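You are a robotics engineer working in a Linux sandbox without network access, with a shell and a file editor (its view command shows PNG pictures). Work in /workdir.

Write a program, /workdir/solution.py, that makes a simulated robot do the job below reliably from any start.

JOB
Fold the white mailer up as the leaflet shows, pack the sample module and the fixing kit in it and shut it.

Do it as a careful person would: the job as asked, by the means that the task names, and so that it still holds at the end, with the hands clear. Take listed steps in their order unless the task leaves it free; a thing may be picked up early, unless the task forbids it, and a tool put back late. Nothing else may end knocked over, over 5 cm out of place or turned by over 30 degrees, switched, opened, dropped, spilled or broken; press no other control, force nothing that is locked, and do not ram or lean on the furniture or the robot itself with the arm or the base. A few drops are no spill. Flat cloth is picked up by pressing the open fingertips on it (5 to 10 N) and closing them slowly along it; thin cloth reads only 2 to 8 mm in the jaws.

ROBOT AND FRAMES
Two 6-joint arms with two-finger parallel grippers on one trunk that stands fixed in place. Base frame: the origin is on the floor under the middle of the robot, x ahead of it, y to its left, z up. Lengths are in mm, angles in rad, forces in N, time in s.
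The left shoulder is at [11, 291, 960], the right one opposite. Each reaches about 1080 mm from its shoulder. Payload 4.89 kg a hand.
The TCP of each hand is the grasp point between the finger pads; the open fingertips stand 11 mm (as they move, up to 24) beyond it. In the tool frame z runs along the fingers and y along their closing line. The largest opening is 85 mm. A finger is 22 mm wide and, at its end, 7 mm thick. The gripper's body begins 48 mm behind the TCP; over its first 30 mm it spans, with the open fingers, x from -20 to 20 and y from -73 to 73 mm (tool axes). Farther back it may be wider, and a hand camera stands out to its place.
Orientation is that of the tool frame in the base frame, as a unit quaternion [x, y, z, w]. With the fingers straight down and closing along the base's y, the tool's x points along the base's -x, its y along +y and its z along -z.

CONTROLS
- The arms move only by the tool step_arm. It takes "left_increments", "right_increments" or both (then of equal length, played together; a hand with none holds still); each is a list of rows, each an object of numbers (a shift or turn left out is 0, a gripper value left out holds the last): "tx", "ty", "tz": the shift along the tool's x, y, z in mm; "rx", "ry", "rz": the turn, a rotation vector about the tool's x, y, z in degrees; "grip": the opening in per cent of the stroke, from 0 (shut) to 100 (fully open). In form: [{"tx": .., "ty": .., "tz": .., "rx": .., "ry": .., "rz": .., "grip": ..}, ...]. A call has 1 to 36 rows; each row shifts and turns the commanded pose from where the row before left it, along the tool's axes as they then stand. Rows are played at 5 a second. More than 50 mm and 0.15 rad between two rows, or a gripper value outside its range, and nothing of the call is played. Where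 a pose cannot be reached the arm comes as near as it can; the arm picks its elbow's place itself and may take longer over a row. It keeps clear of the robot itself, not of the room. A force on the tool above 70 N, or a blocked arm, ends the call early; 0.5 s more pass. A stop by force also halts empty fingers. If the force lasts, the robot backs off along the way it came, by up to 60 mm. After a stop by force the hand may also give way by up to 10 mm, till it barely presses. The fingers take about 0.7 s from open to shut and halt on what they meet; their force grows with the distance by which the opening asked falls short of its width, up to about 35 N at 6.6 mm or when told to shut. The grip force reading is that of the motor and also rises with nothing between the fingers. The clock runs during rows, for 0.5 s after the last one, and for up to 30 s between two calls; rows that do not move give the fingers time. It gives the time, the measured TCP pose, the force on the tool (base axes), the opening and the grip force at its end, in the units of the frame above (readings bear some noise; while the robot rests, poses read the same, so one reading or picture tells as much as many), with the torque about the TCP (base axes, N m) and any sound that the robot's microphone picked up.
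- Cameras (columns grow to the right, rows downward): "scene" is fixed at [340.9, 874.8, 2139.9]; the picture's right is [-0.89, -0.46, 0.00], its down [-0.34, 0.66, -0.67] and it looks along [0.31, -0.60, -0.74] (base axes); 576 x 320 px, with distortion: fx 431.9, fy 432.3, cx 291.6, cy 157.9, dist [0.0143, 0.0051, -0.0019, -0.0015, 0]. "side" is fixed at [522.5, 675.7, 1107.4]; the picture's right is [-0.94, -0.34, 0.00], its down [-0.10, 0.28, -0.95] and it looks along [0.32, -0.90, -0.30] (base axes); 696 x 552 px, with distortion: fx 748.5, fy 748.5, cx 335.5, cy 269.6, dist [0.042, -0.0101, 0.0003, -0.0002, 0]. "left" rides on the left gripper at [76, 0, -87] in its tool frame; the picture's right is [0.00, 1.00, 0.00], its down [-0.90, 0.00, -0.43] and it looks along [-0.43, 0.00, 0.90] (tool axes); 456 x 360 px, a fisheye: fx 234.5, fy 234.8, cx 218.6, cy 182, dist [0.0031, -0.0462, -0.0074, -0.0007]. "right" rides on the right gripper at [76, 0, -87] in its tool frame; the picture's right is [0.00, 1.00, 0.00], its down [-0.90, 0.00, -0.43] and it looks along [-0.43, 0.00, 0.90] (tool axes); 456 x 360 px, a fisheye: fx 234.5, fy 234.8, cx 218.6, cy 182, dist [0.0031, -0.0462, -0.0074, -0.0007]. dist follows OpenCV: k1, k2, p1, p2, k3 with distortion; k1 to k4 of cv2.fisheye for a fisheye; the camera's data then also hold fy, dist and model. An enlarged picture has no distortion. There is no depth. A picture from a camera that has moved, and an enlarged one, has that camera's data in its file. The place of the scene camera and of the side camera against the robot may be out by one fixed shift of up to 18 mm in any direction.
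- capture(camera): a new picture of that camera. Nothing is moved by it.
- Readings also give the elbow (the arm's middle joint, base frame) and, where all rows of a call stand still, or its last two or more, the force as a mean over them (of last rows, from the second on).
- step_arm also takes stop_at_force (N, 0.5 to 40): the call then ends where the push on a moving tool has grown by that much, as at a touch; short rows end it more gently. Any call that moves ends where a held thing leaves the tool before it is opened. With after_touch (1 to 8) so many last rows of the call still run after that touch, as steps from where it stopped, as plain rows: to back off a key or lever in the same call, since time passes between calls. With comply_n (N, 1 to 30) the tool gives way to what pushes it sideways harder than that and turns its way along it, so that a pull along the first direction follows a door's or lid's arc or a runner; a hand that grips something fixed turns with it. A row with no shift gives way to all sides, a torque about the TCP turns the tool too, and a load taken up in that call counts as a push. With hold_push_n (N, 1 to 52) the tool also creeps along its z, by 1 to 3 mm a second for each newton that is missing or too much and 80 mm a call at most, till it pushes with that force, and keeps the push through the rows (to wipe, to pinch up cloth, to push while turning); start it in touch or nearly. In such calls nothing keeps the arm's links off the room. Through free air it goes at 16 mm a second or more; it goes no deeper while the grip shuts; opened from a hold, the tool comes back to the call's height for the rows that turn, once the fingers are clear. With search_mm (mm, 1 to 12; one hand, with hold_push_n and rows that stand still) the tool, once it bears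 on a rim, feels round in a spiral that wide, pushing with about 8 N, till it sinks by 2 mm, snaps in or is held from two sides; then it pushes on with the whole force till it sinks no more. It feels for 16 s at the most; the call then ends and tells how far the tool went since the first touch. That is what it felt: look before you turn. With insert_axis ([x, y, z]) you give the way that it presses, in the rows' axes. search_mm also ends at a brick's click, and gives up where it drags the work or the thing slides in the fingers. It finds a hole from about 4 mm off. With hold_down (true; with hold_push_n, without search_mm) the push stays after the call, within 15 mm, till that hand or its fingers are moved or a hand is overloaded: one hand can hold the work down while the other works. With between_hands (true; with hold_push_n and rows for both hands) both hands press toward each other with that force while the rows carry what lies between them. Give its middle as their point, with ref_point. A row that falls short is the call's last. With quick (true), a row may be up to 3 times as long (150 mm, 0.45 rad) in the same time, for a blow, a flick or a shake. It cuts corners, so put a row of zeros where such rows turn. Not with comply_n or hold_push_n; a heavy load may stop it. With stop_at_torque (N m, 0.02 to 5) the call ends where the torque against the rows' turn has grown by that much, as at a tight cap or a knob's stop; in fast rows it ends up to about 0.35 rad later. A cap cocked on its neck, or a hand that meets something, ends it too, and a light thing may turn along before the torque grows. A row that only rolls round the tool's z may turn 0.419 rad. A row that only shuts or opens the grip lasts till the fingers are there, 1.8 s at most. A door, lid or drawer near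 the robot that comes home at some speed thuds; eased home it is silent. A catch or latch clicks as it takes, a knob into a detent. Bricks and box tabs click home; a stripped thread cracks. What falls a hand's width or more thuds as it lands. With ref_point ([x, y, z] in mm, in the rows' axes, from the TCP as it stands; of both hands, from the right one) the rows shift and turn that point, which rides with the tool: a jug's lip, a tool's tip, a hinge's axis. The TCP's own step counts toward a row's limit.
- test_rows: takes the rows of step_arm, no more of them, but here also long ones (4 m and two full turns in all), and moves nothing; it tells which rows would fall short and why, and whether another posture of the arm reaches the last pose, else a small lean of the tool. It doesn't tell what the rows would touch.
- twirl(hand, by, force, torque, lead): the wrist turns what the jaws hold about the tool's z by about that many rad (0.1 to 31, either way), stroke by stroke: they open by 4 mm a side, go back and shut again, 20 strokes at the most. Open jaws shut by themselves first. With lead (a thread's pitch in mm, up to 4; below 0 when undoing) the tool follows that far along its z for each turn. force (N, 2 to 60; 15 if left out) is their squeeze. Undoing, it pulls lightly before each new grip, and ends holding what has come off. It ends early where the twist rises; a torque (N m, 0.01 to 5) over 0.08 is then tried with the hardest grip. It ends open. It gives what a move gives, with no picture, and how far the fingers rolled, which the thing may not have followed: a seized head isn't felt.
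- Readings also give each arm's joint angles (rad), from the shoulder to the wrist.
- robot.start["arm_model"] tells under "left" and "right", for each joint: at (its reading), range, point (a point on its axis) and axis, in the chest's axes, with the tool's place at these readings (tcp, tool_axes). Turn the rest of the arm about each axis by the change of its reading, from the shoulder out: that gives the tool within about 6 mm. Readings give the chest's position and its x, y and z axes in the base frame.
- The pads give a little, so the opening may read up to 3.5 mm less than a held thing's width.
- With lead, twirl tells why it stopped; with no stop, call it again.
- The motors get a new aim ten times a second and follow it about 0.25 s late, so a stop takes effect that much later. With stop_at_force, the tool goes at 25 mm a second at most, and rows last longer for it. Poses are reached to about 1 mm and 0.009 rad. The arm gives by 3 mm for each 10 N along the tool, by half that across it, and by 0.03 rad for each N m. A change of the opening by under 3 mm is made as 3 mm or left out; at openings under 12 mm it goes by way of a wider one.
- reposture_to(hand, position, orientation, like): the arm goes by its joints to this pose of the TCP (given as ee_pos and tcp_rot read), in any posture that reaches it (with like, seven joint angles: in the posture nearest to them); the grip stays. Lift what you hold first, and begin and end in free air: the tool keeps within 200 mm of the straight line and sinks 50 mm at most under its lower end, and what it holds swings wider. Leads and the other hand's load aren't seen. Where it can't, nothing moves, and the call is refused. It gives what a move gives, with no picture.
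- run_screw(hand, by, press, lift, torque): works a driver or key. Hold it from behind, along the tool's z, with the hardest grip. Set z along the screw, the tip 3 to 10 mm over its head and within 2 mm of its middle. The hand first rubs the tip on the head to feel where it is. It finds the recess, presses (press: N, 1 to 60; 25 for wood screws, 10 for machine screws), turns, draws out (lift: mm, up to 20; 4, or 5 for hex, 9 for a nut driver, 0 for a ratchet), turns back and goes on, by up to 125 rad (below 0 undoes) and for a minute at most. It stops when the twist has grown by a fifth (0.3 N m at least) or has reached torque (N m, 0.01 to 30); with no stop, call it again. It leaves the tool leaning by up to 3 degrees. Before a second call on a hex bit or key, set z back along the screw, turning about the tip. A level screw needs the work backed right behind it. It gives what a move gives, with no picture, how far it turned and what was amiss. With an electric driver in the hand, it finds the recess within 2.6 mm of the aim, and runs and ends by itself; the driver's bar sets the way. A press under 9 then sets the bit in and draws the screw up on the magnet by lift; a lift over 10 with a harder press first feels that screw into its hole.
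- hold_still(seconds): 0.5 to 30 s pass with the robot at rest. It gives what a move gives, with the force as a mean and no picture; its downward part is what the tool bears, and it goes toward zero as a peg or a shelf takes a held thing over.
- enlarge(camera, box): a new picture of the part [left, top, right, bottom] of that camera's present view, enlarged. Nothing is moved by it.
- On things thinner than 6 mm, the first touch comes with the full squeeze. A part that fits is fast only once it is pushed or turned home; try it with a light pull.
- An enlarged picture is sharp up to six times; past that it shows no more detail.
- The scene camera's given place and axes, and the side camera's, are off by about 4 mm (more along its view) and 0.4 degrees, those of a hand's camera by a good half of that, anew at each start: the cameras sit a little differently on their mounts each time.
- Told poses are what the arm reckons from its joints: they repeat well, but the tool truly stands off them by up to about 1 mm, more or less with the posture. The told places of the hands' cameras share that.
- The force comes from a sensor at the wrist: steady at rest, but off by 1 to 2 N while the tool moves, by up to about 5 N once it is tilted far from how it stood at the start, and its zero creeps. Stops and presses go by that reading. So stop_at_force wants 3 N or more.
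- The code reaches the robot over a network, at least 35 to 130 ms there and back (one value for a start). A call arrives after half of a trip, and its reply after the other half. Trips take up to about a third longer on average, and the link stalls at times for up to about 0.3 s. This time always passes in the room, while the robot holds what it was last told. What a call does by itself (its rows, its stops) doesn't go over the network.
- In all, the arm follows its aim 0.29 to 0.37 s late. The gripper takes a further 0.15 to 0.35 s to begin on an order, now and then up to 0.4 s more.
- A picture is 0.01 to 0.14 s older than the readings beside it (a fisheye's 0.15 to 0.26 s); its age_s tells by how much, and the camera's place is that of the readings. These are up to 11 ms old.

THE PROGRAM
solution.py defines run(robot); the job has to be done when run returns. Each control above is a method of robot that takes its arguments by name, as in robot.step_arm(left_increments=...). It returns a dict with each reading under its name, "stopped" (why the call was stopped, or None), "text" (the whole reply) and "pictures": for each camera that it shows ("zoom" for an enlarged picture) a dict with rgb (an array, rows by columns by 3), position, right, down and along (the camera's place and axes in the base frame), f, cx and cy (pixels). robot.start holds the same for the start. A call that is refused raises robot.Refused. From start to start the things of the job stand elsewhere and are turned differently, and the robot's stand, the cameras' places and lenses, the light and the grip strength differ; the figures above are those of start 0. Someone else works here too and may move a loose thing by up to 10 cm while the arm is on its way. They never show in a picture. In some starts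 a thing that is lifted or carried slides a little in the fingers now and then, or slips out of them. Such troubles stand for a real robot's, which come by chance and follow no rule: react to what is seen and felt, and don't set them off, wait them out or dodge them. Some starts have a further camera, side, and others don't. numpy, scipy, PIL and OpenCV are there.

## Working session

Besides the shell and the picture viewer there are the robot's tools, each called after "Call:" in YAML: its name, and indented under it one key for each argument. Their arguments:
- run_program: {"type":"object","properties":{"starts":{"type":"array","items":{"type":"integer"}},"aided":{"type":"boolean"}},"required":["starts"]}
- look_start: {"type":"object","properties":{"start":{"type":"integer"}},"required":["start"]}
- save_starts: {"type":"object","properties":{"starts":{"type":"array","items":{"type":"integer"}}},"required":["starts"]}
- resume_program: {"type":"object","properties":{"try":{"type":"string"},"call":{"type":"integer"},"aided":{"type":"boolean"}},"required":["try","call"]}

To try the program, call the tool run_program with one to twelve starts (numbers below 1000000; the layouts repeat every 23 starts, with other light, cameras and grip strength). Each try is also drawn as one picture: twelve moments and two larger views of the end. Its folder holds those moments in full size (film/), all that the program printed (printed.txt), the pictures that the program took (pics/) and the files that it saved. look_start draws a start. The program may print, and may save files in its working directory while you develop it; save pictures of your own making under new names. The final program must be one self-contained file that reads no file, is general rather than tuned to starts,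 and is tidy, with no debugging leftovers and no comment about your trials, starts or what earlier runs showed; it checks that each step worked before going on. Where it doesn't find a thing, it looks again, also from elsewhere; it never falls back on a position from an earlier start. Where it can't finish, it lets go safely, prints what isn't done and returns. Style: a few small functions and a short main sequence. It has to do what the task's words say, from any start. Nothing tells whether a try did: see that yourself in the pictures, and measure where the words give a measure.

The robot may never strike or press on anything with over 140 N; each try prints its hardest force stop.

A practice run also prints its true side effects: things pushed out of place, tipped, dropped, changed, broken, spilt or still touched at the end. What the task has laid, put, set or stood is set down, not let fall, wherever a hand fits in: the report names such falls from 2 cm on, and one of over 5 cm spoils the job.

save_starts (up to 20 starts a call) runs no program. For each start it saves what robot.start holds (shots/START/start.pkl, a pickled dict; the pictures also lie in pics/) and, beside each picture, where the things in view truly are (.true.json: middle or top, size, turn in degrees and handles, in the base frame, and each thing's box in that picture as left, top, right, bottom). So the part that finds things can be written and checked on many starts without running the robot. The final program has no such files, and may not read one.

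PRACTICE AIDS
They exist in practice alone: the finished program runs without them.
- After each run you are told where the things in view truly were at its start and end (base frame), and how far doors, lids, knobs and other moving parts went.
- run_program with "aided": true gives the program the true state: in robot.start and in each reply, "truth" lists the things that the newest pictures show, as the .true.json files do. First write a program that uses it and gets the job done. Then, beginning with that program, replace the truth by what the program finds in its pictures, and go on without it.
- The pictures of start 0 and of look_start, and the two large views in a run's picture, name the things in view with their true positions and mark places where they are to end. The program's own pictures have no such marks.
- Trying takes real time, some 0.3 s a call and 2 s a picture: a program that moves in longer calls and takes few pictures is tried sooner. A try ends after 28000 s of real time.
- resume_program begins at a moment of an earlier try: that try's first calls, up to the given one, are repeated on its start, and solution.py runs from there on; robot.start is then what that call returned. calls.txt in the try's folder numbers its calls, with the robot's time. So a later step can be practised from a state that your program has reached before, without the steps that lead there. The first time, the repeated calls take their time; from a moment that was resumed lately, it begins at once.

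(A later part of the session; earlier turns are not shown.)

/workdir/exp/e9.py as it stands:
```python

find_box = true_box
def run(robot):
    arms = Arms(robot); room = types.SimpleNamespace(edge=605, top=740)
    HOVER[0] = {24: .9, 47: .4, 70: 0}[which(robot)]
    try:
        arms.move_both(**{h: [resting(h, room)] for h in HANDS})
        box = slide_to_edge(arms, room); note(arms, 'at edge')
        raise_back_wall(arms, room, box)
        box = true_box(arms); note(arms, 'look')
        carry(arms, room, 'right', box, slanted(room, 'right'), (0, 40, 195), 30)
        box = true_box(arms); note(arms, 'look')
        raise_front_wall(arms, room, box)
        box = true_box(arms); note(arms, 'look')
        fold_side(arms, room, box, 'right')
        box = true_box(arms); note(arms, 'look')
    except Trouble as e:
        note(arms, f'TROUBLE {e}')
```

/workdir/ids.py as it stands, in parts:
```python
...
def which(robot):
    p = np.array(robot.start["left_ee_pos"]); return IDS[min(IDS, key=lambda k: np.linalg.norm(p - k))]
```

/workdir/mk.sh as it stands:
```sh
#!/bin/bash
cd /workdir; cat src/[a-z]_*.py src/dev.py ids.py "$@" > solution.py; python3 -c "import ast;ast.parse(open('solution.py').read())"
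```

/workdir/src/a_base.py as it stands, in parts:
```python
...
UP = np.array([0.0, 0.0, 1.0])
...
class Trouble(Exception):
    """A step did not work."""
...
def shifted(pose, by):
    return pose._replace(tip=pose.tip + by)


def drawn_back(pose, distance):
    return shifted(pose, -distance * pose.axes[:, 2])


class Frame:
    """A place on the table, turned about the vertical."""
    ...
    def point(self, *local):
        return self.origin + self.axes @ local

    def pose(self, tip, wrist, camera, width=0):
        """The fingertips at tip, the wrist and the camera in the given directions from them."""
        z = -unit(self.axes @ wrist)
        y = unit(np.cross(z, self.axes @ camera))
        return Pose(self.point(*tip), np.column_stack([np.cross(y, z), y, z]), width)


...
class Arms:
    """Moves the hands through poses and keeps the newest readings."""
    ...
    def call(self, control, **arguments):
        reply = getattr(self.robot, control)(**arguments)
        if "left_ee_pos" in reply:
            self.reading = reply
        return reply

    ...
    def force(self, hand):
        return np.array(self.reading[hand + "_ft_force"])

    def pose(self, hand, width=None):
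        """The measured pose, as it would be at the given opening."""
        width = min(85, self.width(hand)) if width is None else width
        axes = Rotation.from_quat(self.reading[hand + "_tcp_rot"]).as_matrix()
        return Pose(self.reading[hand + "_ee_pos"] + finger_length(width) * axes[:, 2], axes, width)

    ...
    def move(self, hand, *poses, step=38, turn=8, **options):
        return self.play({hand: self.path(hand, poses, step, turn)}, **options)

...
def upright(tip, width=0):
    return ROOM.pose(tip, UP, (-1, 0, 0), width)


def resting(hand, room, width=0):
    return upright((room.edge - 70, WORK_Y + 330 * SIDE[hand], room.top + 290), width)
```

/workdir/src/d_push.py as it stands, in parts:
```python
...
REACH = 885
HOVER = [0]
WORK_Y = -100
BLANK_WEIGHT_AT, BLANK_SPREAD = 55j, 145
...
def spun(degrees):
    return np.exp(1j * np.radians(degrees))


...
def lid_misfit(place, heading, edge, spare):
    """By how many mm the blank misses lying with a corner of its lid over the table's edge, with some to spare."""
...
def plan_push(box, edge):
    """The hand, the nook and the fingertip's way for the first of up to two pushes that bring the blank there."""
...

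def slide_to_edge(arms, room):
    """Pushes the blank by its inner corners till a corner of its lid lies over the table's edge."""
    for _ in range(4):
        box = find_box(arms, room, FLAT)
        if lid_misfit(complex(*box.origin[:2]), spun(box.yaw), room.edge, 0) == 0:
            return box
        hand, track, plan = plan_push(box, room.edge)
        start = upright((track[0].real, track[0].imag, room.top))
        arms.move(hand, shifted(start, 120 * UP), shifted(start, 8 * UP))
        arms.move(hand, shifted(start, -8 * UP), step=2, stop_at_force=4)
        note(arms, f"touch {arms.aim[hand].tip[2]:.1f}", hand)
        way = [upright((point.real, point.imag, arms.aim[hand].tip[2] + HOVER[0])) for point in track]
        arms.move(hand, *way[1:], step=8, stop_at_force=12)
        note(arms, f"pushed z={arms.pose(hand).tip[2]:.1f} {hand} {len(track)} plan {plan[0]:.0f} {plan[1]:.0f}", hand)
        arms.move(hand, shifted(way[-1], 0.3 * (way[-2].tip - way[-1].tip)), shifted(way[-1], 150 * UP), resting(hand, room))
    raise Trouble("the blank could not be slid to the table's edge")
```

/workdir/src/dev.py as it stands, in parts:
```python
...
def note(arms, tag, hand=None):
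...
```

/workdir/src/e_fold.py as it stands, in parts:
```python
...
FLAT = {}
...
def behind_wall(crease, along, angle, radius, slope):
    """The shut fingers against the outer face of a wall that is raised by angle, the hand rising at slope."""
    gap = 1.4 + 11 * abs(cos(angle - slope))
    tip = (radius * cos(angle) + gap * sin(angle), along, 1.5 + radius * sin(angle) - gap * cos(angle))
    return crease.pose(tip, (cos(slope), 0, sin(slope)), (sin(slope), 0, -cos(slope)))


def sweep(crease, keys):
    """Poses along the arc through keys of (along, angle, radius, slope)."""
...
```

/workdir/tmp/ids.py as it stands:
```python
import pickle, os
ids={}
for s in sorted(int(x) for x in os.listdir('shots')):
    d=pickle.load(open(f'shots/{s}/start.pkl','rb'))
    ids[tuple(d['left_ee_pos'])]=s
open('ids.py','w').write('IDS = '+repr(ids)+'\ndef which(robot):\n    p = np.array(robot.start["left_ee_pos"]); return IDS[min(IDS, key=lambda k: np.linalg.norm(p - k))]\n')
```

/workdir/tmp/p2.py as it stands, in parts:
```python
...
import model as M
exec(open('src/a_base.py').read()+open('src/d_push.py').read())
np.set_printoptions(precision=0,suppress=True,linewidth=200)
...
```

Call:
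run_program:
  starts: [24]
  aided: true

```text
start 24: the program ran to its end; ended at 123 s after 81 calls; force stops 0; side effects: none; picture: runs/017_start24/film.png
truly, at the start (base frame, mm): white mailer middle [764.0, -138.0, 741.0], turned -90.0 degrees; sample module middle [703.0, 186.0, 752.0], turned 27.0 degrees; white mailer inside top [768.0, -138.0, 743.0], turned -90.0 degrees; fixing kit middle [701.0, -578.0, 749.0], turned -1.0 degrees; white mailer right inner wall middle [763.0, -340.0, 741.0], turned to 0.0 degrees (shut 90.0, open 0.0); white mailer left front ear middle [679.0, -19.0, 741.0], turned to -0.0 degrees (shut 90.0, open 0.0); white mailer right wall top middle [763.0, -305.0, 741.0], turned to 0.0 degrees (shut 90.0, open 0.0); white mailer right front ear middle [678.0, -257.0, 741.0], turned to -0.0 degrees (shut 90.0, open 0.0); white mailer left inner wall middle [765.0, 64.0, 741.0], turned to 0.0 degrees (shut 90.0, open 0.0); white mailer left wall top middle [765.0, 29.0, 741.0], turned to 0.0 degrees (shut 90.0, open 0.0); white mailer right outer wall middle [763.0, -269.0, 741.0], turned to -0.0 degrees (shut 90.0, open 0.0); white mailer left outer wall middle [764.0, -7.0, 741.0], turned to -0.0 degrees (shut 90.0, open 0.0)
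truly, at the end (base frame, mm): white mailer middle [808.0, -76.0, 742.0], turned -105.0 degrees; sample module middle [703.0, 186.0, 752.0], turned 27.0 degrees; white mailer inside top [812.0, -77.0, 743.0], turned -105.0 degrees; fixing kit middle [701.0, -578.0, 749.0], turned -1.0 degrees; white mailer left front ear middle [756.0, 60.0, 742.0], turned to 0.0 degrees (shut 90.0, open 0.0); white mailer right inner wall middle [756.0, -272.0, 742.0], turned to -0.0 degrees (shut 90.0, open 0.0); white mailer left inner wall middle [860.0, 119.0, 742.0], turned to -0.0 degrees (shut 90.0, open 0.0); white mailer left wall top middle [851.0, 85.0, 742.0], turned to 0.0 degrees (shut 90.0, open 0.0); white mailer left outer wall middle [841.0, 50.0, 742.0], turned to 0.0 degrees (shut 90.0, open 0.0); white mailer right wall top middle [765.0, -238.0, 742.0], turned to 0.0 degrees (shut 90.0, open 0.0); white mailer right outer wall middle [774.0, -203.0, 742.0], turned to 0.0 degrees (shut 90.0, open 0.0); white mailer right front ear middle [695.0, -169.0, 742.0], turned to 0.0 degrees (shut 90.0, open 0.0); white mailer front wall middle [724.0, -54.0, 742.0], turned to 0.0 degrees (shut 90.0, open 0.0); white mailer left back ear middle [921.0, 17.0, 742.0], turned to 0.0 degrees (shut 90.0, open 0.0); white mailer right back ear middle [860.0, -213.0, 742.0], turned to 0.0 degrees (shut 90.0, open 0.0); white mailer right lid wing middle [945.0, -228.0, 742.0], turned to 0.0 degrees (shut 90.0, open 0.0)
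truly, parts that move: white mailer right inner wall turns from 90 (shut) to 0 (open) degrees: 0 at the start, 0 to 0 on the way, -0 at the end; white mailer left front ear turns from 90 (shut) to 0 (open) degrees: -0 at the start, -0.1 to -0 on the way, 0 at the end; white mailer right wall top turns from 90 (shut) to 0 (open) degrees: 0 at the start, 0 to 0 on the way, 0 at the end; white mailer right front ear turns from 90 (shut) to 0 (open) degrees: -0 at the start, -0.1 to 0.1 on the way, 0 at the end; white mailer left inner wall turns from 90 (shut) to 0 (open) degrees: 0 at the start, 0 to 0 on the way, -0 at the end; white mailer left wall top turns from 90 (shut) to 0 (open) degrees: 0 at the start, 0 to 0 on the way, 0 at the end; white mailer right outer wall turns from 90 (shut) to 0 (open) degrees: -0 at the start, -0 to -0 on the way, 0 at the end; white mailer left outer wall turns from 90 (shut) to 0 (open) degrees: -0 at the start, -0 to -0 on the way, 0 at the end
l 0 0 0.3 u=151 z=0.2 F=0,0 | u=143 z=2.7 F=3,5 | u=127 z=3.1 F=3,4 | u=113 z=2.9 F=2,5
r 45 0 0.3 u=156 z=0.1 F=0,0 | u=156 z=0.5 F=1,0 | u=145 z=2.7 F=3,6 | u=130 z=2.6 F=3,6
l 0 5 0.3 u=150 z=0.3 F=0,0 | u=136 z=2.3 F=3,5 | u=121 z=2.5 F=2,4 | u=106 z=2.5 F=2,4
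r 0 -5 0.3 u=150 z=0.2 F=0,0 | u=149 z=2.3 F=2,4 | u=134 z=2.8 F=4,6 | u=119 z=2.6 F=3,6
l 45 5 0.3 u=149 z=1.5 F=1,2 | u=136 z=2.3 F=3,5 | u=121 z=2.5 F=2,4 | u=106 z=2.5 F=2,4
r 45 -5 0.3 u=156 z=0.1 F=0,1 | u=152 z=2.7 F=3,6 | u=137 z=2.6 F=4,6 | u=122 z=2.6 F=3,7
l 0 0 -1.5 u=151 z=0.0 F=4,5 | u=151 z=0.1 F=4,4 | u=151 z=0.1 F=5,5 | u=151 z=-0.1 F=4,4
r 45 0 -1.5 u=156 z=-0.0 F=4,5 | u=157 z=0.2 F=5,6 | u=156 z=0.1 F=5,5 | u=157 z=-0.0 F=4,5
l 20 0 0.3 u=155 z=0.1 F=0,0 | u=149 z=3.0 F=2,4 | u=134 z=3.0 F=3,5 | u=119 z=3.0 F=3,6
r 20 0 -1.5 u=153 z=-0.1 F=6,6 | u=154 z=0.0 F=4,4 | u=154 z=0.2 F=4,4 | u=155 z=-0.1 F=5,6
```

```bash
cd /workdir && python3 - <<'E'
s=open('src/d_push.py').read()
s=s.replace("\nHOVER = [0]","")
s=s[:s.index("def slide_to_edge")]+'''def push_along(arms, room, hand, track):
    """Draws the shut fingertips along the mat. They bear on it lightly, else they would climb onto the card."""
    start = upright((track[0].real, track[0].imag, room.top))
    arms.move(hand, shifted(start, 120 * UP), shifted(start, 8 * UP))
    unloaded = arms.force(hand)[2]
    arms.move(hand, shifted(start, -8 * UP), step=2, stop_at_force=4)
    mat = arms.aim[hand].tip[2]
    height = mat - 2
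    arms.move(hand, shifted(arms.aim[hand], -2 * UP))
    for first in range(1, len(track), 4):
        way = [upright((point.real, point.imag, height)) for point in track[first:first + 4]]
        if arms.move(hand, *way, step=8, stop_at_force=20) or arms.pose(hand).tip[2] > mat + 2:
            break
        height += np.clip((arms.force(hand)[2] - unloaded - 6) / 3, -1, 1)
    note(arms, f"pushed z={arms.pose(hand).tip[2] - mat:.1f} {hand} {first}/{len(track)}", hand)
    arms.move(hand, shifted(arms.aim[hand], 10 * UP), step=5)
    arms.move(hand, shifted(arms.aim[hand], 140 * UP), resting(hand, room))


def slide_to_edge(arms, room):
    """Pushes the blank by its inner corners till a corner of its lid lies over the table's edge."""
    for _ in range(6):
        box = find_box(arms, room, FLAT)
        if lid_misfit(complex(*box.origin[:2]), spun(box.yaw), room.edge, 0) == 0:
            return box
        hand, track, plan = plan_push(box, room.edge)
        note(arms, f"plan {plan[0]:.0f} {plan[1]:.0f}")
        push_along(arms, room, hand, track)
    raise Trouble("the blank could not be slid to the table's edge")
'''
open('src/d_push.py','w').write(s)
s=open('exp/e9.py').read()
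s=s.replace("    HOVER[0] = {24: .9, 47: .4, 70: 0}[which(robot)]\n","")
open('exp/e9.py','w').write(s)
E
./mk.sh exp/e9.py
```

```text
(no output)
```

Call:
run_program:
  starts: [24]
  aided: true

```text
start 24: the program ran to its end; ended at 123 s after 54 calls; force stops 0; side effects: sp box lid is still touched; picture: runs/018_start24/film.png
truly, at the start (base frame, mm): white mailer middle [764.0, -138.0, 741.0], turned -90.0 degrees; sample module middle [703.0, 186.0, 752.0], turned 27.0 degrees; white mailer inside top [768.0, -138.0, 743.0], turned -90.0 degrees; fixing kit middle [701.0, -578.0, 749.0], turned -1.0 degrees; white mailer right inner wall middle [763.0, -340.0, 741.0], turned to 0.0 degrees (shut 90.0, open 0.0); white mailer left front ear middle [679.0, -19.0, 741.0], turned to -0.0 degrees (shut 90.0, open 0.0); white mailer right wall top middle [763.0, -305.0, 741.0], turned to 0.0 degrees (shut 90.0, open 0.0); white mailer right front ear middle [678.0, -257.0, 741.0], turned to -0.0 degrees (shut 90.0, open 0.0); white mailer left inner wall middle [765.0, 64.0, 741.0], turned to 0.0 degrees (shut 90.0, open 0.0); white mailer left wall top middle [765.0, 29.0, 741.0], turned to 0.0 degrees (shut 90.0, open 0.0); white mailer right outer wall middle [763.0, -269.0, 741.0], turned to -0.0 degrees (shut 90.0, open 0.0); white mailer left outer wall middle [764.0, -7.0, 741.0], turned to -0.0 degrees (shut 90.0, open 0.0)
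truly, at the end (base frame, mm): white mailer middle [673.0, -123.0, 741.0], turned 166.0 degrees; sample module middle [703.0, 265.0, 752.0], turned 23.0 degrees; white mailer inside top [672.0, -126.0, 743.0], turned 166.0 degrees; fixing kit middle [701.0, -578.0, 749.0], turned -1.0 degrees; white mailer lid middle [685.0, -75.0, 761.0], turned to 53.1 degrees (shut 90.0, open 0.0); white mailer front wall middle [694.0, -39.0, 741.0], turned to -0.0 degrees (shut 90.0, open 0.0); white mailer back wall middle [666.0, -149.0, 760.0], turned to 145.7 degrees (shut 90.0, open 0.0); white mailer tuck flap middle [704.0, 1.0, 744.0], turned to -18.8 degrees (shut 90.0, open 0.0); white mailer right lid wing middle [577.0, -48.0, 761.0], turned to 0.0 degrees (shut 90.0, open 0.0); white mailer left lid wing middle [792.0, -102.0, 761.0], turned to 0.0 degrees (shut 90.0, open 0.0); white mailer right front ear middle [578.0, -11.0, 742.0], turned to 0.2 degrees (shut 90.0, open 0.0); white mailer right back ear middle [551.0, -125.0, 764.0], turned to -15.6 degrees (shut 90.0, open 0.0); white mailer right outer wall middle [546.0, -91.0, 740.0], turned to -2.1 degrees (shut 90.0, open 0.0); white mailer left front ear middle [809.0, -69.0, 742.0], turned to 0.0 degrees (shut 90.0, open 0.0); white mailer left back ear middle [780.0, -182.0, 764.0], turned to -15.7 degrees (shut 90.0, open 0.0); white mailer left outer wall middle [800.0, -154.0, 741.0], turned to 0.0 degrees (shut 90.0, open 0.0)
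truly, parts that move: white mailer right inner wall turns from 90 (shut) to 0 (open) degrees: 0 at the start, 0 to 0 on the way, 0 at the end; white mailer left front ear turns from 90 (shut) to 0 (open) degrees: -0 at the start, -0 to 0.1 on the way, 0 at the end; white mailer right wall top turns from 90 (shut) to 0 (open) degrees: 0 at the start, 0 to 0.1 on the way, 0 at the end; white mailer right front ear turns from 90 (shut) to 0 (open) degrees: -0 at the start, -0 to 0.2 on the way, 0.2 at the end; white mailer left inner wall turns from 90 (shut) to 0 (open) degrees: 0 at the start, 0 to 0 on the way, 0 at the end; white mailer left wall top turns from 90 (shut) to 0 (open) degrees: 0 at the start, 0 to 0.1 on the way, 0.1 at the end; white mailer right outer wall turns from 90 (shut) to 0 (open) degrees: -0 at the start, -2.1 to -0 on the way, -2.1 at the end; white mailer left outer wall turns from 90 (shut) to 0 (open) degrees: -0 at the start, -0 to 0.4 on the way, 0 at the end
#2 plan 686-76j -131  (764,-138,741;-90,0) 
#9 pushed z=0.0 right 13/16 F=4,-3,4 w=0.0 (693,-69,742;-130,0) 
#12 plan 734-128j -152  (692,-68,742;-130,0) 
#16 pushed z=0.1 left 1/11 F=1,-2,4 w=0.0 (702,-82,742;-135,0) 
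#19 plan 735-110j -151  
#24 pushed z=-0.1 left 5/8 F=3,-3,5 w=0.0 (720,-104,742;-144,0) 
#27 plan 730-114j -149  
#31 pushed z=-0.1 left 1/4 F=-5,4,6 w=0.0 (724,-117,742;-148,0) 
#34 plan 685-147j 161  (725,-118,742;-148,0) 
#42 pushed z=0.1 right 17/20 F=8,1,8 w=0.0 (673,-123,742;167,0) 
#45 at edge  (672,-123,742;166,0) 
#50 45 F=0,-2,-4 w=0.0 F=3 B=31 L=12 T=3 (673,-123,744;166,3) 
#51 75 F=1,-4,-1 w=0.0 F=1 B=70 L=9 T=1 (673,-123,741;166,0) 
#52 126 F=0,-1,0 w=0.0 B=122 L=8 
#53 free F=0,-1,1 w=0.0 (673,-123,742;166,0) 
#54 TROUBLE the right hand did not get to where it was sent  B=145 L=54 T=-19 ro=-2 lbe=-15 rbe=-15 (673,-123,741;166,0)
```

View /workdir/runs/018_start24/film.png

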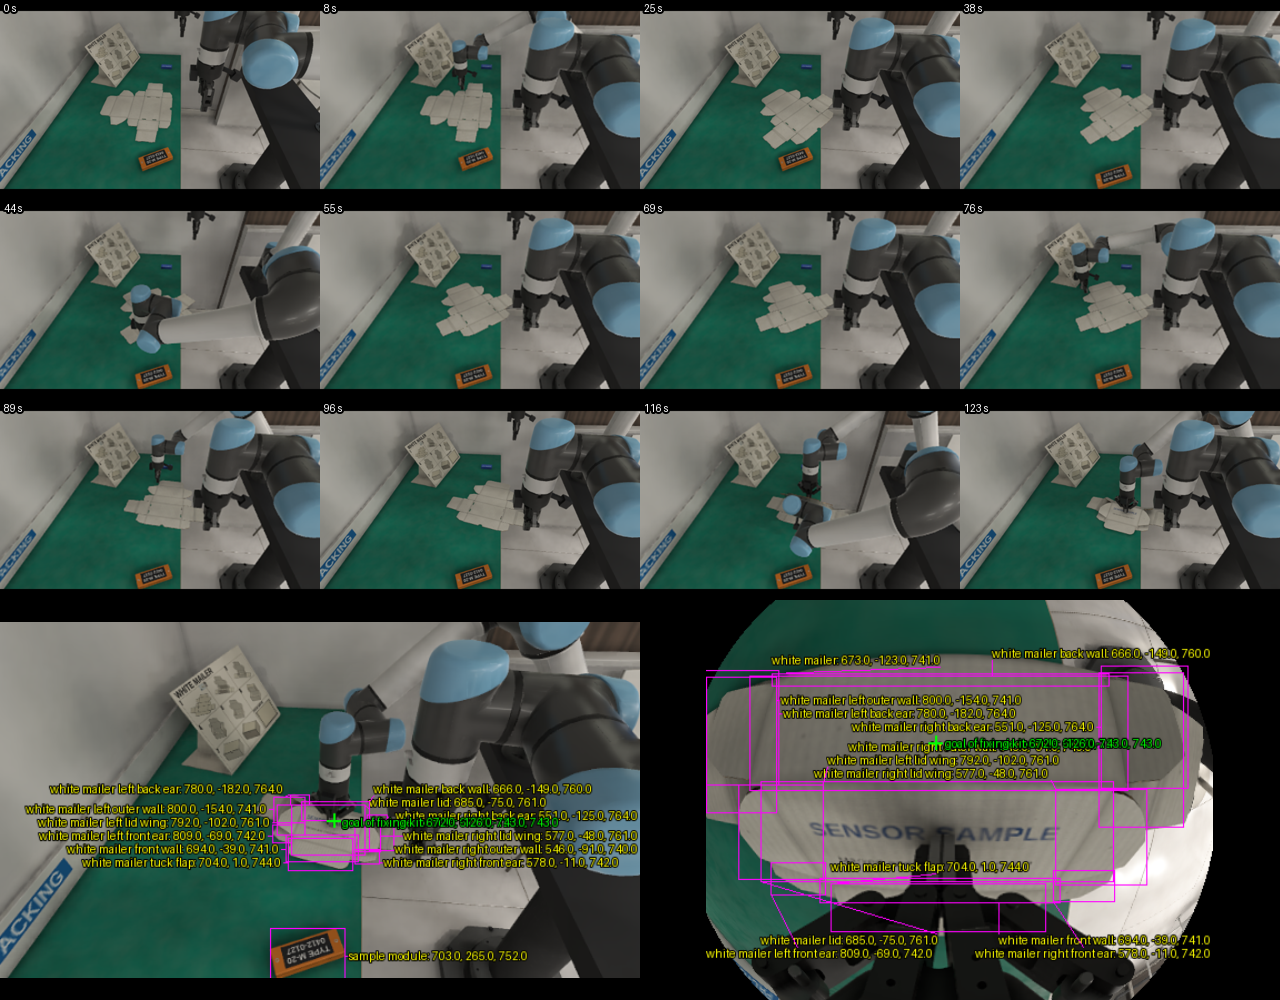

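```bash
cd /workdir && cat > exp/e11.py <<'E'

def run(robot):
    arms = Arms(robot); room = types.SimpleNamespace(edge=605, top=740)
    box = Frame((673, -123, 740), 166); crease = Frame(box.point(0, 54, 0), box.yaw + 90); hand = 'right'
    arms.aim[hand] = arms.pose(hand, 0)
    try:
        arms.call('capture', camera='right')
        arms.move(hand, *sweep(crease, [(-10, 126, 100, 88), (-10, 132, 52, 88)])); note(arms, 'r52', hand)
        for a in (138, 143, 148, 153, 158, 164, 170, 176):
            arms.move(hand, behind_wall(crease, -10, a, 52, 88)); note(arms, f'{a}', hand)
            if np.linalg.norm(arms.force(hand)) > 22: break
        for a in (140, 120, 100, 80, 60):
            arms.move(hand, behind_wall(crease, -10, a, 52, min(88, a - 38)), step=6); note(arms, f'{a}', hand)
        arms.move(hand, drawn_back(arms.aim[hand], 100)); note(arms, 'off', hand)
    except Trouble as e:
        note(arms, f'TROUBLE {e}', hand)
E
./mk.sh exp/e11.py
```

```text
(no output)
```

Call:
resume_program:
  try: "018_start24"
  call: 53
  aided: true

```text
start 24: the program ran to its end; ended at 137 s after 13 calls; force stops 0; side effects: none; picture: runs/019_start24/film.png
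truly, at the start (base frame, mm): white mailer middle [764.0, -138.0, 741.0], turned -90.0 degrees; sample module middle [703.0, 186.0, 752.0], turned 27.0 degrees; white mailer inside top [768.0, -138.0, 743.0], turned -90.0 degrees; fixing kit middle [701.0, -578.0, 749.0], turned -1.0 degrees; white mailer right inner wall middle [763.0, -340.0, 741.0], turned to 0.0 degrees (shut 90.0, open 0.0); white mailer left front ear middle [679.0, -19.0, 741.0], turned to -0.0 degrees (shut 90.0, open 0.0); white mailer right wall top middle [763.0, -305.0, 741.0], turned to 0.0 degrees (shut 90.0, open 0.0); white mailer right front ear middle [678.0, -257.0, 741.0], turned to -0.0 degrees (shut 90.0, open 0.0); white mailer left inner wall middle [765.0, 64.0, 741.0], turned to 0.0 degrees (shut 90.0, open 0.0); white mailer left wall top middle [765.0, 29.0, 741.0], turned to 0.0 degrees (shut 90.0, open 0.0); white mailer right outer wall middle [763.0, -269.0, 741.0], turned to -0.0 degrees (shut 90.0, open 0.0); white mailer left outer wall middle [764.0, -7.0, 741.0], turned to -0.0 degrees (shut 90.0, open 0.0)
truly, at the end (base frame, mm): white mailer middle [678.0, -107.0, 742.0], turned 165.0 degrees; sample module middle [703.0, 265.0, 752.0], turned 23.0 degrees; white mailer inside top [677.0, -110.0, 743.0], turned 165.0 degrees; fixing kit middle [701.0, -578.0, 749.0], turned -1.0 degrees; white mailer lid middle [660.0, -173.0, 858.0], turned to 2.9 degrees (shut 90.0, open 0.0); white mailer back wall middle [663.0, -163.0, 774.0], turned to 81.3 degrees (shut 90.0, open 0.0); white mailer tuck flap middle [658.0, -181.0, 939.0], turned to 0.8 degrees (shut 90.0, open 0.0); white mailer right lid wing middle [553.0, -144.0, 858.0], turned to 0.0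 degrees (shut 90.0, open 0.0); white mailer left lid wing middle [767.0, -202.0, 858.0], turned to 0.0 degrees (shut 90.0, open 0.0); white mailer right back ear middle [547.0, -135.0, 772.0], turned to -7.2 degrees (shut 90.0, open 0.0); white mailer left back ear middle [776.0, -197.0, 772.0], turned to -7.2 degrees (shut 90.0, open 0.0); white mailer right outer wall middle [552.0, -72.0, 741.0], turned to -0.9 degrees (shut 90.0, open 0.0); white mailer left outer wall middle [804.0, -141.0, 742.0], turned to 0.0 degrees (shut 90.0, open 0.0); white mailer right wall top middle [517.0, -63.0, 741.0], turned to 0.0 degrees (shut 90.0, open 0.0); white mailer left wall top middle [839.0, -150.0, 742.0], turned to 0.1 degrees (shut 90.0, open 0.0); white mailer right inner wall middle [483.0, -54.0, 740.0], turned to 0.0 degrees (shut 90.0, open 0.0)
truly, parts that move: white mailer right inner wall turns from 90 (shut) to 0 (open) degrees: 0 at the start, 0 to 0 on the way, 0 at the end; white mailer left front ear turns from 90 (shut) to 0 (open) degrees: -0 at the start, -0 to 0.1 on the way, 0 at the end; white mailer right wall top turns from 90 (shut) to 0 (open) degrees: 0 at the start, 0 to 0.1 on the way, 0 at the end; white mailer right front ear turns from 90 (shut) to 0 (open) degrees: -0 at the start, -0 to 0.2 on the way, 0.2 at the end; white mailer left inner wall turns from 90 (shut) to 0 (open) degrees: 0 at the start, 0 to 0 on the way, 0 at the end; white mailer left wall top turns from 90 (shut) to 0 (open) degrees: 0 at the start, 0 to 0.1 on the way, 0.1 at the end; white mailer right outer wall turns from 90 (shut) to 0 (open) degrees: -0 at the start, -1.2 to -0 on the way, -0.9 at the end; white mailer left outer wall turns from 90 (shut)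 to 0 (open) degrees: -0 at the start, -0 to 0.4 on the way, 0 at the end
#2 r52 F=1,-2,2 w=0.0 B=130 L=3 (673,-122,741;166,0) 
#3 138 F=-1,-2,3 w=0.0 B=135 (674,-120,741;166,0) 
#4 143 F=0,-3,6 w=0.0 B=137 lbe=-2 rbe=-2 (674,-118,742;166,0) 
#5 148 F=-1,-5,9 w=0.0 B=140 lbe=-6 rbe=-6 (675,-117,741;166,0) 
#6 153 F=-2,-6,14 w=0.0 B=143 lbe=-12 rbe=-12 
#7 158 F=-3,-10,20 w=0.0 B=146 lbe=-19 rbe=-19 
#8 140 F=0,-1,1 w=0.0 B=134 lbe=-7 rbe=-7 (675,-116,742;166,0) 
#9 120 F=0,0,0 w=0.0 B=108 (677,-110,742;165,0) 
#10 100 F=2,-1,-1 w=0.0 B=83 (678,-107,742;165,0) 
#11 80 F=1,-1,-2 w=0.0 B=81 
#12 60 F=2,-2,-2 w=0.0 
#13 off F=2,-2,-2 w=0.0
```

```bash
cd /workdir && ls && wc -l src/*.py exp/*.py && cat mk.sh
```

```text
exp
fake.py
ids.py
lib.py
mk.sh
model.py
pics
runs
shots
solution.py
src
start0
tmp
  154 src/a_base.py
   99 src/d_push.py
   37 src/dev.py
  149 src/e_fold.py
   26 exp/e1.py
   19 exp/e10.py
   16 exp/e11.py
   42 exp/e2.py
   35 exp/e3.py
   40 exp/e4.py
   46 exp/e5.py
   43 exp/e6.py
   27 exp/e7.py
   21 exp/e8.py
   17 exp/e9.py
  771 total
#!/bin/bash
cd /workdir; cat src/[a-z]_*.py src/dev.py ids.py "$@" > solution.py; python3 -c "import ast;ast.parse(open('solution.py').read())"
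```

```bash
cd /workdir && cat src/a_base.py src/e_fold.py
```

```text
from collections import namedtuple

import cv2
import numpy as np
from scipy.spatial.transform import Rotation

HANDS = ("left", "right")
OTHER = {"left": "right", "right": "left"}
SIDE = {"left": 1, "right": -1}
UP = np.array([0.0, 0.0, 1.0])

# A pose of a hand: the point between its fingertips, its tool axes and its opening.
Pose = namedtuple("Pose", "tip axes width")


class Trouble(Exception):
    """A step did not work."""


def unit(vector):
    return np.asarray(vector, float) / np.linalg.norm(vector)


def cos(degrees):
    return np.cos(np.radians(degrees))


def sin(degrees):
    return np.sin(np.radians(degrees))


def wrap(degrees):
    return (degrees + 180) % 360 - 180


def finger_length(width):
    """How far the fingertips stand beyond the TCP at this opening."""
    return np.sqrt(57.5**2 - (width / 2 - 5.7) ** 2) - 33


def shifted(pose, by):
    return pose._replace(tip=pose.tip + by)


def drawn_back(pose, distance):
    return shifted(pose, -distance * pose.axes[:, 2])


class Frame:
    """A place on the table, turned about the vertical."""

    def __init__(self, origin, yaw):
        self.origin, self.yaw = np.array(origin, float), wrap(yaw)
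        self.axes = Rotation.from_euler("z", yaw, degrees=True).as_matrix()

    def point(self, *local):
        return self.origin + self.axes @ local

    def pose(self, tip, wrist, camera, width=0):
        """The fingertips at tip, the wrist and the camera in the given directions from them."""
        z = -unit(self.axes @ wrist)
        y = unit(np.cross(z, self.axes @ camera))
        return Pose(self.point(*tip), np.column_stack([np.cross(y, z), y, z]), width)


ROOM = Frame((0, 0, 0), 0)


def between(start, end, step, turn):
    """Poses on the straight way to end, at most step mm and turn degrees apart."""
    spin = Rotation.from_matrix(start.axes.T @ end.axes).as_rotvec()
    count = int(max(np.linalg.norm(end.tip - start.tip) / step, np.degrees(np.linalg.norm(spin)) / turn)) + 1
    return [Pose(start.tip + part * (end.tip - start.tip), start.axes @ Rotation.from_rotvec(part * spin).as_matrix(),
                 end.width) for part in np.arange(1, count + 1) / count]


class Arms:
    """Moves the hands through poses and keeps the newest readings."""

    def __init__(self, robot):
        self.robot, self.reading = robot, robot.start
        self.aim = {hand: self.pose(hand) for hand in HANDS}

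    def call(self, control, **arguments):
        reply = getattr(self.robot, control)(**arguments)
        if "left_ee_pos" in reply:
            self.reading = reply
        return reply

    def width(self, hand):
        return self.reading[hand + "_grip_width"]

    def force(self, hand):
        return np.array(self.reading[hand + "_ft_force"])

    def pose(self, hand, width=None):
        """The measured pose, as it would be at the given opening."""
        width = min(85, self.width(hand)) if width is None else width
        axes = Rotation.from_quat(self.reading[hand + "_tcp_rot"]).as_matrix()
        return Pose(self.reading[hand + "_ee_pos"] + finger_length(width) * axes[:, 2], axes, width)

    def rows(self, hand, poses):
        rows = []
        for pose in poses:
            last = self.aim[hand]
            shift = drawn_back(pose, finger_length(pose.width)).tip - drawn_back(last, finger_length(last.width)).tip
            spin = Rotation.from_matrix(last.axes.T @ pose.axes).as_rotvec(degrees=True)
            row = dict(zip(("tx", "ty", "tz", "rx", "ry", "rz"), map(float, [*last.axes.T @ shift, *spin])))
            if pose.width != last.width:
                row["grip"] = float(pose.width / 0.85)
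            rows.append(row)
            self.aim[hand] = pose
        return rows

    def play(self, paths, **options):
        """Plays one pose a row. Tells whether a touch that was asked for ended the call."""
        count = max(map(len, paths.values()))
        paths = {hand: path + path[-1:] * (count - len(path)) for hand, path in paths.items()}
        for first in range(0, count, 36):
            rows = {hand + "_increments": self.rows(hand, path[first:first + 36]) for hand, path in paths.items()}
            stopped = self.call("step_arm", **rows, **options)["stopped"]
            for hand in paths:
                aim = self.aim[hand]
                now = self.pose(hand, aim.width)
                short = np.linalg.norm(now.tip - aim.tip) + 40 * np.linalg.norm(now.axes - aim.axes) > 14
                if stopped or short or "hold_push_n" in options:
                    self.aim[hand] = now
                if short and not stopped and "hold_push_n" not in options:
                    raise Trouble(f"the {hand} hand did not get to where it was sent")
            if stopped:
                if "as was asked" not in stopped:
                    raise Trouble(stopped)
                return True
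        return False

    def path(self, hand, poses, step=38, turn=8):
        path = [self.aim[hand]]
        for pose in poses:
            path += between(path[-1], pose, step, turn)
        return path[1:]

    def move(self, hand, *poses, step=38, turn=8, **options):
        return self.play({hand: self.path(hand, poses, step, turn)}, **options)

    def move_both(self, **poses):
        self.play({hand: self.path(hand, poses[hand]) for hand in poses})


def upright(tip, width=0):
    return ROOM.pose(tip, UP, (-1, 0, 0), width)


def resting(hand, room, width=0):
    return upright((room.edge - 70, WORK_Y + 330 * SIDE[hand], room.top + 290), width)


# ---------------------------------------------------------------- folding the tray

FLAT = {}


def hold_down(arms, hand, pose):
    """Presses the fingertips on the card at pose and leaves them pressing."""
    arms.move(hand, drawn_back(pose, 110), shifted(pose, 5 * UP))
    arms.play({hand: [arms.aim[hand]] * 7}, hold_push_n=20, hold_down=True, insert_axis=list(pose.axes.T @ -UP))
    if arms.force(hand)[2] < 10:
        raise Trouble("the hand found nothing to hold down")


def let_up(arms, hand, room, *by_way_of):
    pose = shifted(arms.aim[hand], 12 * UP)
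    arms.move(hand, pose, drawn_back(pose, 130), *by_way_of, resting(hand, room))


def base_hold(box, hand):
    """Where a hand holds the floor of the box down, clear of the lid and of the other hand's side."""
    return box.pose((-42 * SIDE[hand], 12, 5), (-0.05 * SIDE[hand], -0.2, 1), (0, -1, 0))


def behind_wall(crease, along, angle, radius, slope):
    """The shut fingers against the outer face of a wall that is raised by angle, the hand rising at slope."""
    gap = 1.4 + 11 * abs(cos(angle - slope))
    tip = (radius * cos(angle) + gap * sin(angle), along, 1.5 + radius * sin(angle) - gap * cos(angle))
    return crease.pose(tip, (cos(slope), 0, sin(slope)), (sin(slope), 0, -cos(slope)))


def sweep(crease, keys):
    """Poses along the arc through keys of (along, angle, radius, slope)."""
    poses = []
    for start, end in zip(keys, keys[1:]):
        count = int(max(abs(end[1] - start[1]) / 6, abs(end[2] - start[2]) / 16)) + 1
        poses += [behind_wall(crease, *key) for key in np.linspace(start, end, count + 1)[1:]]
    return poses


def scoop(arms, hand, crease, under, length):
    """Brings the fingertips from above round the end of an overhanging flap to the pose under it."""
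    outside = shifted(under, crease.axes[:, 0] * (length + 25 - (under.tip - crease.origin) @ crease.axes[:, 0]))
    arms.move(hand, shifted(outside, 130 * UP), outside)
    arms.move(hand, under, step=15)


def raise_back_wall(arms, room, box):
    near = -np.sign(cos(box.yaw))
    hand = "right" if near > 0 else "left"
    crease = Frame(box.point(0, 54, 0), box.yaw + 90)
    hold_down(arms, OTHER[hand], box.pose((0, -30, 9.6), (0, -sin(38), cos(38)), (0, -1, 0)))
    keys = [(-55 * near, -3, 205, 26), (-55 * near, 45, 205, 26), (-35 * near, 75, 100, 40), (-10 * near, 126, 100, 88),
            (-10 * near, 178, 95, 88), (-10 * near, 120, 95, 82), (-10 * near, 84, 95, 45)]
    scoop(arms, hand, crease, behind_wall(crease, *keys[0]), 229)
    arms.move(hand, *sweep(crease, keys[:2])); note(arms, "45", hand)
    arms.move(hand, *sweep(crease, keys[1:3])); note(arms, "75", hand)
    arms.move(hand, *sweep(crease, keys[2:4])); note(arms, "126", hand)
    let_up(arms, OTHER[hand], room); note(arms, "free", hand)
    arms.move(hand, *sweep(crease, keys[3:5])); note(arms, "178", hand)
    arms.move(hand, *sweep(crease, keys[4:])); note(arms, "back", hand)
    arms.move(hand, drawn_back(arms.aim[hand], 120), resting(hand, room)); note(arms, "rest", hand)


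def carry(arms, room, hand, box, goal, hold, lift):
    """Takes an upright wall by its faces at hold (u, v, z) and sets the box down at goal."""
    across = 1 if cos(box.yaw) + cos(goal.yaw) < 0 else -1
    here = box.pose(hold, UP, (across, 0, 0), 70)
    above = shifted(here, 90 * UP)
    arms.move(hand, shifted(above, (max(arms.aim[hand].tip[2] - above.tip[2], 0)) * UP), above, here)
    arms.move(hand, here._replace(width=0))
    if not 1 < arms.width(hand) < 5:
        raise Trouble("the wall is not between the fingers")
    note(arms, "gripped", hand)
    frames = [Frame(box.origin + part * (goal.origin - box.origin), box.yaw + part * wrap(goal.yaw - box.yaw))
              for part in np.linspace(0, 1, 8)]
    way = [frame.pose(hold, UP, (across, 0, 0)) for frame in frames]
    arms.move(hand, *[shifted(pose, lift * UP) for pose in way]); note(arms, "carried", hand)
    arms.move(hand, way[-1], step=12)
    arms.move(hand, way[-1]._replace(width=70))
    clear = shifted(arms.aim[hand], max(60, 290 - hold[2]) * UP)
    arms.move(hand, clear, resting(hand, room)); note(arms, "set", hand)


def raise_front_wall(arms, room, box):
    crease = Frame(box.point(0, -54, 0), box.yaw - 90)
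    hold_down(arms, "left", base_hold(box, "left"))
    keys = [(55, -10, 48, 30), (55, 70, 50, 30), (55, 124, 50, 55), (45, 176, 50, 72), (45, 125, 50, 60), (45, 80, 50, 40)]
    scoop(arms, "right", crease, behind_wall(crease, *keys[0]), 65)
    arms.move("right", *sweep(crease, keys[:3])); note(arms, "124", "right")
    let_up(arms, "left", room); note(arms, "free", "right")
    arms.move("right", *sweep(crease, keys[2:4])); note(arms, "176", "right")
    arms.move("right", *sweep(crease, keys[3:])); note(arms, "back", "right")
    arms.move("right", drawn_back(arms.aim["right"], 60), shifted(arms.aim["right"], 150 * UP), resting("right", room))
    note(arms, "rest", "right")


def from_side(box, hand, tip, slope, width=0):
    """The hand at its own side of the box, rising at slope. The first figure of tip counts outward from the middle."""
    side = -SIDE[hand]
    return box.pose((side * tip[0], *tip[1:]), (side * cos(slope), 0, sin(slope)), (0, -1, 0), width)


def fold_ear(arms, hand, box, end):
    """Pushes the ear of the front (end -1) or back (end 1) wall well past square, so that it stays turned in."""
    track = [(75, -28), (28, -28), (26, 15), (12, 28), (-5, 33), (-22, 31), (-29, 24), (-5, 33), (25, 33), (75, 33)]
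    poses = [from_side(box, hand, (95 + out, end * (54 - inward), 35), 30) for out, inward in track]
    arms.move(hand, poses[0])
    arms.move(hand, *poses[1:7], step=12); note(arms, "ear", hand)
    arms.move(hand, *poses[7:], step=20); note(arms, "left", hand)


def leading_finger(box, hand, out, along, height, slope, width):
    """The open hand with the inner face of its inner finger's tip at a place measured from the side wall's foot."""
    return from_side(box, hand, (98 + out + width / 2 * sin(slope), along, height - width / 2 * cos(slope)), slope, width)


def roll_side_wall(arms, room, box, hand):
    crease = Frame(box.point(-98 * SIDE[hand], 0, 0), box.yaw + 90 + 90 * SIDE[hand])
    lift = [leading_finger(box, hand, 122 * cos(angle) + 12 * sin(angle), -20, 122 * sin(angle) - 12 * cos(angle), 40, 48)
            for angle in range(-6, 85, 6)]
    scoop(arms, hand, crease, lift[0], 137 + 15)
    arms.move(hand, *lift[1:8]); note(arms, "42", hand)
    arms.move(hand, *lift[8:]); note(arms, "84", hand)
    over = [(5, -10, 115, 45), (-18, 0, 108, 55), (-36, 0, 92, 65)]
    arms.move(hand, *[leading_finger(box, hand, *key, 48) for key in over], step=10); note(arms, "over", hand)
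    let_up(arms, OTHER[hand], room); note(arms, "free", hand)
    down = [(-43, 3, 72, 75), (-44, 5, 55, 85), (-43, 5, 36, 90)]
    arms.move(hand, *[leading_finger(box, hand, *key, 48) for key in down], step=8); note(arms, "down", hand)
    arms.move(hand, leading_finger(box, hand, -25, 5, 26, 90, 28), step=3); note(arms, "28", hand)
    arms.move(hand, leading_finger(box, hand, -12, 5, 22, 90, 14), step=3); note(arms, "14", hand)
    arms.move(hand, arms.aim[hand]._replace(width=0)); note(arms, "pinch", hand)
    arms.move(hand, arms.aim[hand]._replace(width=30)); note(arms, "open", hand)
    arms.move(hand, shifted(arms.aim[hand], 90 * UP), drawn_back(from_side(box, hand, (130, -40, 150), 60), 60), resting(hand, room))
    note(arms, "rest", hand)


def fold_side(arms, room, box, hand):
    hold_down(arms, OTHER[hand], base_hold(box, OTHER[hand]))
    arms.move(hand, from_side(box, hand, (200, -80, 130), 30))
    fold_ear(arms, hand, box, -1)
    fold_ear(arms, hand, box, 1)
    roll_side_wall(arms, room, box, hand)


def slanted(room, hand):
    """Where the box has the end of this hand's side over the table's edge."""
    return Frame((room.edge + 70, WORK_Y, room.top), -90 + 25 * SIDE[hand])
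```

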